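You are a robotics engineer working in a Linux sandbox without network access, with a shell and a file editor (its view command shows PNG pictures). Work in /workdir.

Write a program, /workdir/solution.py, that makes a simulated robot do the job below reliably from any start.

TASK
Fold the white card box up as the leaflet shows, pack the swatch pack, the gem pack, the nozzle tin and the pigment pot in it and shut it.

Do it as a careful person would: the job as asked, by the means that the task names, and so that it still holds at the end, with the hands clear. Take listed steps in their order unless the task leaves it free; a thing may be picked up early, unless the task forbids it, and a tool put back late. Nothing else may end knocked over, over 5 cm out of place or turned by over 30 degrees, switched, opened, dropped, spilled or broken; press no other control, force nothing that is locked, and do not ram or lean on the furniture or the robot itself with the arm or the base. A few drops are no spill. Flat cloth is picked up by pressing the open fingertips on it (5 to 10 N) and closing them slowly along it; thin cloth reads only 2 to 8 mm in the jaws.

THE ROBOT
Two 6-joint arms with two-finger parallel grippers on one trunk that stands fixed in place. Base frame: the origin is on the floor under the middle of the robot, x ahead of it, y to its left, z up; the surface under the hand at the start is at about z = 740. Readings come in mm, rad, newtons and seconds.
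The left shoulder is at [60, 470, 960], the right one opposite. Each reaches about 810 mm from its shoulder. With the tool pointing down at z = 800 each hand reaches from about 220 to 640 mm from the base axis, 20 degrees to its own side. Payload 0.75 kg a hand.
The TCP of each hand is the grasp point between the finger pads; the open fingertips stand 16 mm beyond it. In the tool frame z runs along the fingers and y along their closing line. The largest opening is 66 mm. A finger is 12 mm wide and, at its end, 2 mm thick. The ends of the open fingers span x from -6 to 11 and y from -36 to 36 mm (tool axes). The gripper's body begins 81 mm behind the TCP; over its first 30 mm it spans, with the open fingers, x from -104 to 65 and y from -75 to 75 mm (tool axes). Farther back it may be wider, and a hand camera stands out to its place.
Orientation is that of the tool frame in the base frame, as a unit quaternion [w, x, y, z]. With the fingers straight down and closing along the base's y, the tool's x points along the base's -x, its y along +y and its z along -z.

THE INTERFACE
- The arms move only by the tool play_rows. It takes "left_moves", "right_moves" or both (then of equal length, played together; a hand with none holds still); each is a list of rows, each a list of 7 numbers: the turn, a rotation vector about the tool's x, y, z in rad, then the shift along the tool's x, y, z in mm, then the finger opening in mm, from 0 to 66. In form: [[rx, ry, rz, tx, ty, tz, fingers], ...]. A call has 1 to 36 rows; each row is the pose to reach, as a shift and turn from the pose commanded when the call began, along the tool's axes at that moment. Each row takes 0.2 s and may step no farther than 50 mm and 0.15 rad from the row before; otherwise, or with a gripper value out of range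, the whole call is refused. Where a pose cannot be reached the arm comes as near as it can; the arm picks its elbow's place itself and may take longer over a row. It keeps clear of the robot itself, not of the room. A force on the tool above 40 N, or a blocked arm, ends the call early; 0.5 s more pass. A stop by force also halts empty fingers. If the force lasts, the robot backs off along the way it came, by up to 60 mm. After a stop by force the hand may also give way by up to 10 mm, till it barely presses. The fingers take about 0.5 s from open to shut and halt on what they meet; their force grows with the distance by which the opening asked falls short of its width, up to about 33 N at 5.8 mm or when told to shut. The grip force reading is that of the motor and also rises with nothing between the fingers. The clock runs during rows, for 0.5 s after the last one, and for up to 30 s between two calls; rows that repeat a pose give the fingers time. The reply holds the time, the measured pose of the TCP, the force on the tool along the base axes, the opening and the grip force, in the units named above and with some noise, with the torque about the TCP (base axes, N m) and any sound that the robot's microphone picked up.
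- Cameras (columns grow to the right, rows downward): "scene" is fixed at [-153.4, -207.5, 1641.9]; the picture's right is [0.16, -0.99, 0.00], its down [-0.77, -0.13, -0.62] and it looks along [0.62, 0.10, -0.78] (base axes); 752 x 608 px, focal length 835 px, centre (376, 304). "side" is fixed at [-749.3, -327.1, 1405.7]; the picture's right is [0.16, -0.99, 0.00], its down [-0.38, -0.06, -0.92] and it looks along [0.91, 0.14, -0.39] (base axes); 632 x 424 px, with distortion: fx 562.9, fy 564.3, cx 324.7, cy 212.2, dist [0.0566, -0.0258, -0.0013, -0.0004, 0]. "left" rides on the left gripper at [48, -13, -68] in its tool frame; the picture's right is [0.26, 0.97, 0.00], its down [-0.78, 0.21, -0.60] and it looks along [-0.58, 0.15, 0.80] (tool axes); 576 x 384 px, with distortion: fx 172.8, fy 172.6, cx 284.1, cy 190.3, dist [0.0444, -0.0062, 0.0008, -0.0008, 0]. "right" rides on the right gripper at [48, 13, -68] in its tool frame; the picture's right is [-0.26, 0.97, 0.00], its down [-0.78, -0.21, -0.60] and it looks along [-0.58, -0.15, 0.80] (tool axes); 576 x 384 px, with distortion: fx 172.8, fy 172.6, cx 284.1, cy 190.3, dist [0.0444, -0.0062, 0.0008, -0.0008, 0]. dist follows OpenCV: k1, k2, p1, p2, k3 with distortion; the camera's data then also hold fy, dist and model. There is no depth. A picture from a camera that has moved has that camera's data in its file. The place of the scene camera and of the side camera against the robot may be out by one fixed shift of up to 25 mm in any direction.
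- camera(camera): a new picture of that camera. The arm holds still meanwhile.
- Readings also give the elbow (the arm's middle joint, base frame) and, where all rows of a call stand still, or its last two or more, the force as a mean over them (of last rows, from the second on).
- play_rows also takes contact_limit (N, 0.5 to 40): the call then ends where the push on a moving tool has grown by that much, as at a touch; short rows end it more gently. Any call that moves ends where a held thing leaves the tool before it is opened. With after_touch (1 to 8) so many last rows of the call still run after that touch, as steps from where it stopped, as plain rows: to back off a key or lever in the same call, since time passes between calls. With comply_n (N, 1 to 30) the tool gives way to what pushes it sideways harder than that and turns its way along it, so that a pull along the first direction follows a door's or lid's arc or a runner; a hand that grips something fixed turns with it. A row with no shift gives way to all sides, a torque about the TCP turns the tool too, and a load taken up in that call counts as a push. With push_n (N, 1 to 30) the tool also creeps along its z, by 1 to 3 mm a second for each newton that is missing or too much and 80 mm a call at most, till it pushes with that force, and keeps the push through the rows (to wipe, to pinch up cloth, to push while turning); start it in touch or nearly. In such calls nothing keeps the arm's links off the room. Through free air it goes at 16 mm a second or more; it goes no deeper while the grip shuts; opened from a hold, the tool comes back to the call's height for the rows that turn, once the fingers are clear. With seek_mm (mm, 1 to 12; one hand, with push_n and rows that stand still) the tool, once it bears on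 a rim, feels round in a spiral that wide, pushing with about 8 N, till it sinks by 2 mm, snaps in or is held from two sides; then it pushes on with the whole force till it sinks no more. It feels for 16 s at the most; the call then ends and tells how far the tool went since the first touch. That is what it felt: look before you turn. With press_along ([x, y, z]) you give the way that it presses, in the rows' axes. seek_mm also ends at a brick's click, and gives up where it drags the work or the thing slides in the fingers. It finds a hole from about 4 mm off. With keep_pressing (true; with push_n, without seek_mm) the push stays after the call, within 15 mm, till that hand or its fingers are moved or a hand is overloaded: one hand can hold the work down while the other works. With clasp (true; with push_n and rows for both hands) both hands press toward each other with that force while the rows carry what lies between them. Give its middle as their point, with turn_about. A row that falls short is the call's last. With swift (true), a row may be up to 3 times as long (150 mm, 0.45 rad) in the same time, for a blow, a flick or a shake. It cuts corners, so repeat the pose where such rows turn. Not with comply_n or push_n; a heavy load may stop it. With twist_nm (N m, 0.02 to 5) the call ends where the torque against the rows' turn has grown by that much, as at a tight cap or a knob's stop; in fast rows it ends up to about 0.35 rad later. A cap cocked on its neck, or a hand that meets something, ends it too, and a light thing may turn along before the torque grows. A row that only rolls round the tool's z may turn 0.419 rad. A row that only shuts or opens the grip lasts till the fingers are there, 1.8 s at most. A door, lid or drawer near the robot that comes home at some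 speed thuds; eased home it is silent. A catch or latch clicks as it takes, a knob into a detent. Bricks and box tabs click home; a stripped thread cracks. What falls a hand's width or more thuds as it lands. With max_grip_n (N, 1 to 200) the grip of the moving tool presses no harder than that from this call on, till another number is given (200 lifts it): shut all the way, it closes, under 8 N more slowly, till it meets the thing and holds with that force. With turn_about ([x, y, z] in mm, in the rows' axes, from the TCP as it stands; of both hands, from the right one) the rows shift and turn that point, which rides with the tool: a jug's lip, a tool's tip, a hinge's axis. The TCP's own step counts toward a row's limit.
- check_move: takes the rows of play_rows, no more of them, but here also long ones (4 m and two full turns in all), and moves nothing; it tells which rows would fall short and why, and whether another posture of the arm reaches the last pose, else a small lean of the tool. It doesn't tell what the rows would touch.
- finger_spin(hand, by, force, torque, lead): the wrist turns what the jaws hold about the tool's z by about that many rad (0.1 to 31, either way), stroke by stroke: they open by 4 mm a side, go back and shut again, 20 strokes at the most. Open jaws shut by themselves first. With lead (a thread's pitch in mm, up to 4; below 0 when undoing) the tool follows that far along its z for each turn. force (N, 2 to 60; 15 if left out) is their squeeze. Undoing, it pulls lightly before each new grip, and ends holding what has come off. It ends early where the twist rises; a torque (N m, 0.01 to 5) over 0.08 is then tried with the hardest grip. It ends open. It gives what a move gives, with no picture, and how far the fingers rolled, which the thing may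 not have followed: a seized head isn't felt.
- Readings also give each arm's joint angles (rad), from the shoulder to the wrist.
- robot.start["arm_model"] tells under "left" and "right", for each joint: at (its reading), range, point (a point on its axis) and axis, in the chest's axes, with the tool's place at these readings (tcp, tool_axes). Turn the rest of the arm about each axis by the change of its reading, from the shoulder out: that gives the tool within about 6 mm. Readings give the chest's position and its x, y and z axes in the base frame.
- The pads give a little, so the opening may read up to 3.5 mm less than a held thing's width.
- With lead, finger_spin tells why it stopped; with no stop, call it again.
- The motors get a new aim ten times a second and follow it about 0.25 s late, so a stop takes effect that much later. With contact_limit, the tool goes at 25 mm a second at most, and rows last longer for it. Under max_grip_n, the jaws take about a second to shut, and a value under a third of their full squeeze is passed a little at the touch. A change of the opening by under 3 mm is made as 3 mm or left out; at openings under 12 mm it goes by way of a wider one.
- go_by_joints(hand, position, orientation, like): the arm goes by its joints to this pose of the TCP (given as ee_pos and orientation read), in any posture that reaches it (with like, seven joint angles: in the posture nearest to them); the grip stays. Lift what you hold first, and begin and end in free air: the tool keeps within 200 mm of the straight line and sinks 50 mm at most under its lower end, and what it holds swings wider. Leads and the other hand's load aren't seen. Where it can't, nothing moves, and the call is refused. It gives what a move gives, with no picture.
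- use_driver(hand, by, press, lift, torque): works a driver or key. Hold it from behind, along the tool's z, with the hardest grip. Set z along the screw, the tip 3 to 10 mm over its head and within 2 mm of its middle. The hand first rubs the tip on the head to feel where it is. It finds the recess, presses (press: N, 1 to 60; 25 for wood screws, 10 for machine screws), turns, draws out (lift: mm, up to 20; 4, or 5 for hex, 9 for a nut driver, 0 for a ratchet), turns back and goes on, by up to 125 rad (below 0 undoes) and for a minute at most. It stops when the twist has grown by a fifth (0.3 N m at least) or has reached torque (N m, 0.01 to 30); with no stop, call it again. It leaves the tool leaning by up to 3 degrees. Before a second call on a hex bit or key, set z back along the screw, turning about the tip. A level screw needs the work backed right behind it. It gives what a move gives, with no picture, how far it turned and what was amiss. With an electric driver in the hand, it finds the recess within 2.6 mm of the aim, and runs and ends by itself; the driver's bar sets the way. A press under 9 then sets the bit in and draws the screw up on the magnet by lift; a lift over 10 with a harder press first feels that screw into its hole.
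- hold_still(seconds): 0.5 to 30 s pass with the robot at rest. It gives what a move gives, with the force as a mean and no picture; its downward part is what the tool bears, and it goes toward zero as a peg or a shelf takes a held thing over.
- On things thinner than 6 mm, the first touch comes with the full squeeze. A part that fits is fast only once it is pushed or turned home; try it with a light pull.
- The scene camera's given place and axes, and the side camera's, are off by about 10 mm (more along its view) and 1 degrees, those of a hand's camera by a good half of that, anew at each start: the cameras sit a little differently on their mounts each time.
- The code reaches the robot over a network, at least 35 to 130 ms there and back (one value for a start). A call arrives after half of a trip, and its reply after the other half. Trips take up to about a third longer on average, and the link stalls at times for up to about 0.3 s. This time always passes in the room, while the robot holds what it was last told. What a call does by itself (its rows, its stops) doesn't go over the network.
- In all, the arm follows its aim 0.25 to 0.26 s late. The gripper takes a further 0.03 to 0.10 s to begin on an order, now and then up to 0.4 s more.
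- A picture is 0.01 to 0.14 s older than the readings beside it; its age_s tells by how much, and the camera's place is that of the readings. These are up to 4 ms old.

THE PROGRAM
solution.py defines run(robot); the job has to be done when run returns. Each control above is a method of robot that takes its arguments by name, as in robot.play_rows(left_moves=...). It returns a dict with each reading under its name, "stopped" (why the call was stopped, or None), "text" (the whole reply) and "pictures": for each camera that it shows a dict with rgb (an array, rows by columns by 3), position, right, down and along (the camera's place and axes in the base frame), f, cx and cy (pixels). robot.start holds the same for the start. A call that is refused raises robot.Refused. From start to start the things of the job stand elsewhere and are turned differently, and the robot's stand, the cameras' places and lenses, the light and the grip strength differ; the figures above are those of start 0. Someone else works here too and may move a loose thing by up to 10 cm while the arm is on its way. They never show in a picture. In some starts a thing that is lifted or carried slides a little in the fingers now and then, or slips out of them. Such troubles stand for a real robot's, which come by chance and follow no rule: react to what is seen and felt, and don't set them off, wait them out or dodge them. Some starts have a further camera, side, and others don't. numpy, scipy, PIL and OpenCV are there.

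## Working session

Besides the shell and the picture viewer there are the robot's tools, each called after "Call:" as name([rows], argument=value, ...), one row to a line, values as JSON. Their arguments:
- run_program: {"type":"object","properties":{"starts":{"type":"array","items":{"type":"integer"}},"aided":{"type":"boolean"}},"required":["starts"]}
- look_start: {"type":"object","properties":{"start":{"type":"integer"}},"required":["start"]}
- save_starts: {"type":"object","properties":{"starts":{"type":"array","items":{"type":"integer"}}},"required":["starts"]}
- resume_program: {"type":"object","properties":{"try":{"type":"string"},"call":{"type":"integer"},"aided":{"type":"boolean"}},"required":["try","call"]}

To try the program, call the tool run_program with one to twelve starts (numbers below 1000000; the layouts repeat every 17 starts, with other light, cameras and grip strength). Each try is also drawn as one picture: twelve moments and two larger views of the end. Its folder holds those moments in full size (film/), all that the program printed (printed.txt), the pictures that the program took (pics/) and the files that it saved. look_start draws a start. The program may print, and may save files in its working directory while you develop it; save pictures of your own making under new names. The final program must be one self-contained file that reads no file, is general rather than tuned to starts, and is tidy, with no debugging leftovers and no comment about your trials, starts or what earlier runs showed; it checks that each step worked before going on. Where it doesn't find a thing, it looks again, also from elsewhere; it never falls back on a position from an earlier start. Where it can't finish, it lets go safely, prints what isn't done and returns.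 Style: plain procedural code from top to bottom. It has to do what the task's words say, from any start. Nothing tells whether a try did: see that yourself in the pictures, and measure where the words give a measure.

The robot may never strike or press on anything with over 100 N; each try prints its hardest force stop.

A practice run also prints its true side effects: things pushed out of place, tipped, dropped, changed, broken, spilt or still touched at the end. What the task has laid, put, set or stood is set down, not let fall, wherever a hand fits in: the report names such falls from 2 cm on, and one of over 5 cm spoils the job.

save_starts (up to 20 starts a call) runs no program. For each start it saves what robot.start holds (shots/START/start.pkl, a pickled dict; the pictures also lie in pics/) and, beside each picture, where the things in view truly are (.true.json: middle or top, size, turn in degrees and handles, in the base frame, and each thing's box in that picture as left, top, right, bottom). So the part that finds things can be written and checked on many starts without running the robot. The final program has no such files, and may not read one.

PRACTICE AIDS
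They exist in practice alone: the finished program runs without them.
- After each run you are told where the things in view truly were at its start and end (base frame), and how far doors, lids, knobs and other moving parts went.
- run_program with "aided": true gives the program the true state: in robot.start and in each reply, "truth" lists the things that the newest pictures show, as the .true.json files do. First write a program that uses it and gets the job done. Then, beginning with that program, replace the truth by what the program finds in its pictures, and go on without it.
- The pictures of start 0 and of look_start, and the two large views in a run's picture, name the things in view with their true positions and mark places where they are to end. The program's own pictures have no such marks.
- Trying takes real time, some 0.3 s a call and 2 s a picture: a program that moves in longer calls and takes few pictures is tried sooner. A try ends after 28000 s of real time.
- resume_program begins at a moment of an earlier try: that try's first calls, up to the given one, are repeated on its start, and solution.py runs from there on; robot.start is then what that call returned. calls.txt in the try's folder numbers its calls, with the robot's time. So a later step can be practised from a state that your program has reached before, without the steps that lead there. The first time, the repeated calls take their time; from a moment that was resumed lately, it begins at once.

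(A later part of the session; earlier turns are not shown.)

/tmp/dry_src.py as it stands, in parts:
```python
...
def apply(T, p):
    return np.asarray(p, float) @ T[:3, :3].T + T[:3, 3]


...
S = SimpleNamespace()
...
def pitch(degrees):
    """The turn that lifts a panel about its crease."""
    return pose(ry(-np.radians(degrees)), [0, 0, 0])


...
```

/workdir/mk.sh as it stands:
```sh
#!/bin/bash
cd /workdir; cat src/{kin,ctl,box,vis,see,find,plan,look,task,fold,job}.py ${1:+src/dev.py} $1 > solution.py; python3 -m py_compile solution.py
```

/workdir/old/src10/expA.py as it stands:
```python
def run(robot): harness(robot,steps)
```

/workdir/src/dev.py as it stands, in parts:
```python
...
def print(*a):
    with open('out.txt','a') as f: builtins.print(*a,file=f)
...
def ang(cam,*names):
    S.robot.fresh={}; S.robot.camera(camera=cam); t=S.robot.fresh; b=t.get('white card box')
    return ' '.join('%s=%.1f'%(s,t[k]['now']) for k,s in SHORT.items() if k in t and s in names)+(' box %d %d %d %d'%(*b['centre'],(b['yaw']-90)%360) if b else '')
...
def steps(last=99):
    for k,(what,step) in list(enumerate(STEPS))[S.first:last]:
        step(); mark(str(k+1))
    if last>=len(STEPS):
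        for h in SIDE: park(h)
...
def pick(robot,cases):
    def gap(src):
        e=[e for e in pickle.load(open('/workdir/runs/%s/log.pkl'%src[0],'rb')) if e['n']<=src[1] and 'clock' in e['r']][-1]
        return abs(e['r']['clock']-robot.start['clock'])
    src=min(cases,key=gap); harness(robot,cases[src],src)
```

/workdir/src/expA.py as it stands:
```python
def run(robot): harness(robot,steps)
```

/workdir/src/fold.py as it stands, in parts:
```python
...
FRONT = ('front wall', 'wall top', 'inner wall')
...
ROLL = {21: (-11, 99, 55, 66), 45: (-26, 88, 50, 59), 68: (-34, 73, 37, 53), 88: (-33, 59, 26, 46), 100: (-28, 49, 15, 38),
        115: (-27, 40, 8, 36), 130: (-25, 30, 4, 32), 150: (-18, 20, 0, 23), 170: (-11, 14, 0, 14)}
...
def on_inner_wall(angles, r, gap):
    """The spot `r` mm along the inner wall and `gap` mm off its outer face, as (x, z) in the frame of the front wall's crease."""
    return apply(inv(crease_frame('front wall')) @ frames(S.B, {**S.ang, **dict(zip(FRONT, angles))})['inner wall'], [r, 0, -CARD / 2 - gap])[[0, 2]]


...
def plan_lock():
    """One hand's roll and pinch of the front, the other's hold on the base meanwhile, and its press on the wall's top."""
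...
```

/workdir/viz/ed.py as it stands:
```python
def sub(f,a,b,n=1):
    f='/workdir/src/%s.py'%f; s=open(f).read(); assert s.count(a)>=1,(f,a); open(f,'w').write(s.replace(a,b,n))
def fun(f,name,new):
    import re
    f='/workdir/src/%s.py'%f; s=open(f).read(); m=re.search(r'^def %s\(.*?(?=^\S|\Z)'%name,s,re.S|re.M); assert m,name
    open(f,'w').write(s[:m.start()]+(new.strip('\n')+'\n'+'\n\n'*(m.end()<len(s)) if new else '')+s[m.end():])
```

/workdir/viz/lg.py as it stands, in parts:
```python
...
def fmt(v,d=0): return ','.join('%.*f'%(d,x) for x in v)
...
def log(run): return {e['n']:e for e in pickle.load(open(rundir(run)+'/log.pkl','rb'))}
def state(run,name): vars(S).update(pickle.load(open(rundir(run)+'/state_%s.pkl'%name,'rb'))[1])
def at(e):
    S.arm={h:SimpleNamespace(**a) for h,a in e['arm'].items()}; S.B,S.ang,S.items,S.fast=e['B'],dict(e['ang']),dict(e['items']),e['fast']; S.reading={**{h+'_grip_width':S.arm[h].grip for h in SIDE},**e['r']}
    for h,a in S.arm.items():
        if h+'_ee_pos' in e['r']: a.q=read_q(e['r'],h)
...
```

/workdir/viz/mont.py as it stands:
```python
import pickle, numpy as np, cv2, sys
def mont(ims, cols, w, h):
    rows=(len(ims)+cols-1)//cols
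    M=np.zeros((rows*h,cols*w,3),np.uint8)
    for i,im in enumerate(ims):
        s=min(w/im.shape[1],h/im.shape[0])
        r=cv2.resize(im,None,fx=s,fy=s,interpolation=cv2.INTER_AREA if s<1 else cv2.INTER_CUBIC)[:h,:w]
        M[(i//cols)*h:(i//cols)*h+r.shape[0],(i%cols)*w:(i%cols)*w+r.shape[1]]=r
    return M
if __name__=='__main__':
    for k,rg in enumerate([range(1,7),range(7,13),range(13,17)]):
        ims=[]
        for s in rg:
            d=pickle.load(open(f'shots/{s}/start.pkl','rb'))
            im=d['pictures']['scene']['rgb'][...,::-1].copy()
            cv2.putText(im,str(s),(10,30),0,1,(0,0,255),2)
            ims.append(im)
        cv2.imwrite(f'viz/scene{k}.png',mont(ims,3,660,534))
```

View /workdir/viz/a.png

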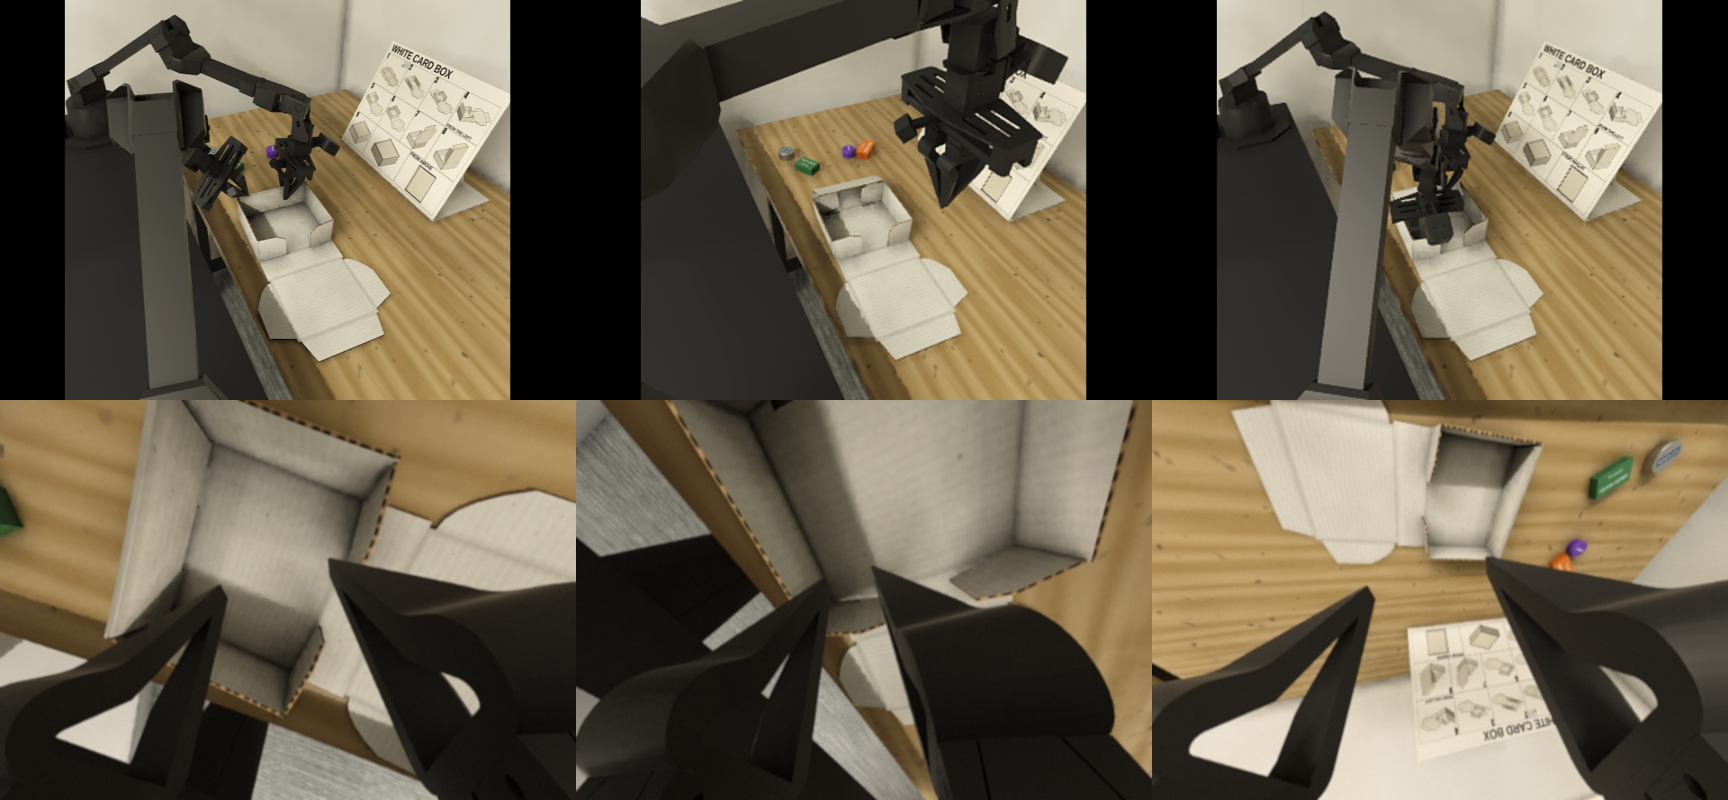

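```bash
cd /workdir && cat > /tmp/e.py <<'E'
exec(open('/workdir/viz/ed.py').read())
fun('fold','roll_rows','''
def roll_rows():
    """The inner fingertip's way for the inner wall's bends in ROLL; the outer one keeps the front upright, and raises it if it is creased already."""
    now, top, inner = [S.ang[n] for n in FRONT]
    if top + inner > 70:
        spots = [apply(pitch(a), [38, 0, -3])[[0, 2]] + [-38, 54] for a in np.linspace(min(now, 50), 86, 4)]
        lead = [(x, z, 55, 66) for x, z in [spots[0] + [35, 55], spots[0] + [35, 0]] + spots]
    else:
        spots = [on_inner_wall((a, top, inner), 41, gap) for a, gap in ((now, 24), (now, 3), ((2 * now + 86) / 3, 0), ((now + 2 * 86) / 3, 0))]
        lead = [(x, z, slant, wide) for (x, z), slant, wide in zip([spots[0] + [0, 55]] + spots, (40, 40, 42, 50, 55), (56, 56, 58, 64, 66))]
    return lead + [row for a, row in ROLL.items() if a > min(top + inner - 10, 60)]
''')
E
python3 /tmp/e.py; cat > viz/tl.py <<'E'
exec(open('/workdir/viz/lg.py').read().split("if __name__")[0])
for run,n in (('071_start20',468),('071_start20',547),('073_start20',606),('073_start20',693),('069_start4',534)):
    state(run,'4'); at(log(run)[n]); print(run,n,[round(S.ang[k]) for k in FRONT],end=' ')
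    try: r,h,p=plan_lock(); print(r.hand,'%.2f'%r.score,fmt(r.margins),'%.2f %.2f'%(h.score,p.score))
    except Trouble as t: print(t)
print(np.array(roll_rows()))
E
python3 viz/tl.py; cat > src/expB.py <<'E'
def run(robot): pick(robot,{('071_start20',467):lambda: steps(5),('073_start20',605):lambda: steps(5)})
E
./mk.sh src/expB.py; sed -n '1,3p;58,60p' runs/073_start20/calls.txt
```

```text
071_start20 468 [54, 34, 73] left 0.83 10,33,99,34 0.98 0.83
071_start20 547 [90, 58, 118] left 1.06 5,33,99,35 1.37 0.79
073_start20 606 [37, 50, 69] left 0.52 50,27,99,30 0.98 0.74
073_start20 693 [50, 36, 61] left 0.47 48,34,99,37 0.98 0.71
069_start4 534 [51, 45, 66] left 0.46 23,33,99,37 1.13 0.91
[[ 23.7 136.2  55.   66. ]
 [ 23.7  81.2  55.   66. ]
 [-11.3  81.2  55.   66. ]
 [-17.5  86.1  55.   66. ]
 [-24.6  89.7  55.   66. ]
 [-32.4  91.7  55.   66. ]
 [-34.   73.   37.   53. ]
 [-33.   59.   26.   46. ]
 [-28.   49.   15.   38. ]
 [-27.   40.    8.   36. ]
 [-25.   30.    4.   32. ]
 [-18.   20.    0.   23. ]
 [-11.   14.    0.   14. ]]
1 1.0 s go_by_joints
2 2.8 s go_by_joints
3 4.2 s play_rows
58 140.8 s camera
59 142.7 s play_rows
60 144.1 s play_rows
```

Call:
resume_program(try="071_start20", call=467, aided=true)

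```text
start 20: the program ran to its end; ended at 1063 s after 40 calls; force stops 0; side effects: swatch pack was let fall 4 cm into its place; picture: runs/074_start20/film.png
truly, at the start (base frame, mm): white card box middle [378.0, -55.0, 741.0], turned 147.0 degrees; swatch pack middle [516.0, 157.0, 750.0], turned 5.0 degrees; white card box inside top [377.0, -57.0, 743.0], turned 147.0 degrees; gem pack middle [369.0, 270.0, 750.0], turned 121.0 degrees; nozzle tin middle [338.0, 360.0, 750.0], turned 124.0 degrees; pigment pot middle [506.0, 284.0, 751.0], turned -110.0 degrees; white card box right side middle [282.0, 6.0, 741.0], turned to -0.0 degrees (shut 90.0, open 0.0); white card box right back ear middle [227.0, -81.0, 741.0], turned to 0.0 degrees (shut 90.0, open 0.0); white card box back wall middle [322.0, -142.0, 741.0], turned to -0.0 degrees (shut 90.0, open 0.0); white card box right front ear middle [338.0, 92.0, 741.0], turned to -0.0 degrees (shut 90.0, open 0.0); white card box right lid wing middle [181.0, -173.0, 741.0], turned to 0.0 degrees (shut 90.0, open 0.0); white card box front wall middle [433.0, 32.0, 741.0], turned to -0.0 degrees (shut 90.0, open 0.0); white card box lid middle [269.0, -225.0, 741.0], turned to -0.0 degrees (shut 90.0, open 0.0); white card box wall top middle [449.0, 57.0, 741.0], turned to -0.0 degrees (shut 90.0, open 0.0); white card box left side middle [473.0, -116.0, 741.0], turned to -0.0 degrees (shut 90.0, open 0.0); white card box left back ear middle [418.0, -203.0, 741.0], turned to 0.0 degrees (shut 90.0, open 0.0)
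truly, at the end (base frame, mm): white card box middle [398.0, -12.0, 742.0], turned 175.0 degrees; swatch pack middle [559.0, 273.0, 750.0], turned 44.0 degrees; white card box inside top [397.0, -13.0, 743.0], turned 175.0 degrees; gem pack middle [369.0, 270.0, 750.0], turned 121.0 degrees; nozzle tin middle [338.0, 360.0, 750.0], turned 124.0 degrees; pigment pot middle [506.0, 284.0, 751.0], turned -110.0 degrees; white card box wall top middle [404.0, 62.0, 795.0], turned to 86.1 degrees (shut 90.0, open 0.0); white card box inner wall middle [404.0, 58.0, 769.0], turned to 93.1 degrees (shut 90.0, open 0.0); white card box front wall middle [404.0, 65.0, 768.0], turned to 89.5 degrees (shut 90.0, open 0.0); white card box right front ear middle [347.0, 67.0, 768.0], turned to 89.6 degrees (shut 90.0, open 0.0); white card box right side middle [311.0, -4.0, 768.0], turned to 89.1 degrees (shut 90.0, open 0.0); white card box left side middle [484.0, -19.0, 768.0], turned to 89.1 degrees (shut 90.0, open 0.0); white card box right back ear middle [333.0, -83.0, 768.0], turned to 83.0 degrees (shut 90.0, open 0.0); white card box left back ear middle [448.0, -95.0, 768.0], turned to 79.6 degrees (shut 90.0, open 0.0); white card box back wall middle [388.0, -114.0, 742.0], turned to -0.0 degrees (shut 90.0, open 0.0); white card box lid flap middle [371.0, -305.0, 742.0], turned to 0.2 degrees (shut 90.0, open 0.0)
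truly, parts that move: white card box right side turns from 90 (shut) to 0 (open) degrees: -0 at the start, -0 to 89.1 on the way, 89.1 at the end; white card box right back ear turns from 90 (shut) to 0 (open) degrees: 0 at the start, 0 to 83.3 on the way, 83 at the end; white card box back wall turns from 90 (shut) to 0 (open) degrees: -0 at the start, -1.1 to 1.2 on the way, -0 at the end; white card box right front ear turns from 90 (shut) to 0 (open) degrees: -0 at the start, -0 to 93.8 on the way, 89.6 at the end; white card box right lid wing turns from 90 (shut) to 0 (open) degrees: 0 at the start, 0 to 0 on the way, 0 at the end; white card box front wall turns from 90 (shut) to 0 (open) degrees: -0 at the start, -0 to 90.4 on the way, 89.5 at the end; white card box lid turns from 90 (shut) to 0 (open) degrees: -0 at the start, -0.1 to -0 on the way, -0.1 at the end; white card box wall top turns from 90 (shut) to 0 (open) degrees: -0 at the start, -0 to 87.3 on the way, 86.1 at the end
3 B-=80/80 fw=90/90 top=86/86 in=93/93
== 5 call 507 t 1063
```

```bash
cd /workdir && cut -c1-250 runs/074_start20/out.txt; python3 viz/lg.py 074_start20 473 500 | cut -c1-190 | grep -v '^[0-9]* [a-z_<]* *$'
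```

```text
from ('071_start20', 467) step 5
  [467] lock_front 
   ## 496 heard click, click
    look[506] n1 397,-12,85 err -1,0,0 S+=89/89 S-=89/89 F+=89/90 F-=89/90 B+=83/83 B-=80/80 fw=90/90 top=86/86 in=93/93
== 5 call 507 t 1063
473 move<press<lock_front |l 380,120,328 miss 1.5,0.7,-2.3 F -1,-1,1 w66.1/66 f0 |r -31,45,3 miss -0.8,1.9,0.6 F -1,0,4 w27.0/26 f0 
475 swing<travel<lock_fron |l 120,-30,113 miss 0.2,1.5,2.2 F 2,4,2 w66.1/66 f0 
476 move<lock_front<attemp |l 119,-31,58 miss -0.7,0.3,2.4 F 2,4,2 w66.1/66 f0 
477 move<lock_front<attemp |l 66,-31,59 miss 1.6,-0.6,-0.2 F 5,6,-1 w53.4/53 f1 
478 move<lock_front<attemp |l 64,-31,51 miss -3.0,-0.8,4.5 F 2,4,5 w40.9/38 f7 
479 move<lock_front<attemp |l 69,-28,25 miss 1.5,2.5,-5.9 F 4,7,3 w32.5/32 f1 
480 move<lock_front<attemp |l 71,-27,16 miss -1.6,2.8,-0.2 F -2,1,2 w14.8/14 f1 
481 set_grip<lock_front<at |l 72,-28,15 miss -0.2,1.8,-0.9 F -6,-5,11 w8.1/0 f26 
486 move<lift_off<lock_fro |r -31,45,8 miss -1.2,1.8,-1.1 F 3,-2,-3 w27.0/26 f0 
487 move<lift_off<lock_fro |r -29,44,72 miss 0.7,0.4,-0.3 F -0,0,-3 w27.0/26 f0 
488 swing<travel<lock_fron |r 37,76,157 miss -35.3,14.0,58.4 F 1,0,1 w0.3/0 f0 
489 swing<travel<lock_fron |r 71,62,100 miss -1.2,0.2,1.2 F -7,1,0 w0.3/0 f0 
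490 move<arrive<lock_front |r 71,61,67 miss -0.8,-0.8,0.1 F 1,-0,2 w0.3/0 f0 
492 move<lock_front<attemp |r 71,61,60 miss -0.5,-1.1,2.7 F -0,1,4 w0.0/0 f0 
493 lean<lock_front<attemp |r 72,62,59 miss -0.3,-0.3,1.8 F 1,-0,25 w0.0/0 f0 
494 set_grip<lock_front<at |l 73,-28,15 miss 0.5,1.7,-0.9 F 3,6,0 w8.7/7 f10 |r 71,62,58 miss -0.8,-0.2,0.4 F 1,1,27 w0.0/0 f0 
496 set_grip<lock_front<at |l 73,-29,15 miss 0.4,1.6,-0.9 F 2,4,-0 w10.7/11 f0 |r 71,62,57 miss -1.4,-0.2,-0.7 F -0,1,27 w0.0/0 f0 click, click
498 move<lift_off<lock_fro |r 68,61,60 miss -3.6,-1.3,-3.1 F -1,-0,-2 w0.3/0 f0 
499 move<lift_off<lock_fro |r 72,60,130 miss 0.0,-1.7,2.1 F 0,1,-2 w0.3/0 f0 
500 lean<lock_front<attemp |l 74,-29,17 miss 1.0,0.6,0.6 F -1,-1,-0 w10.7/11 f0 |r 72,60,130 miss 0.4,-1.5,2.9 F 2,-1,-2 w0.3/0 f0 
```

```bash
cd /workdir; ./mk.sh src/expA.py
```

```text
(no output)
```

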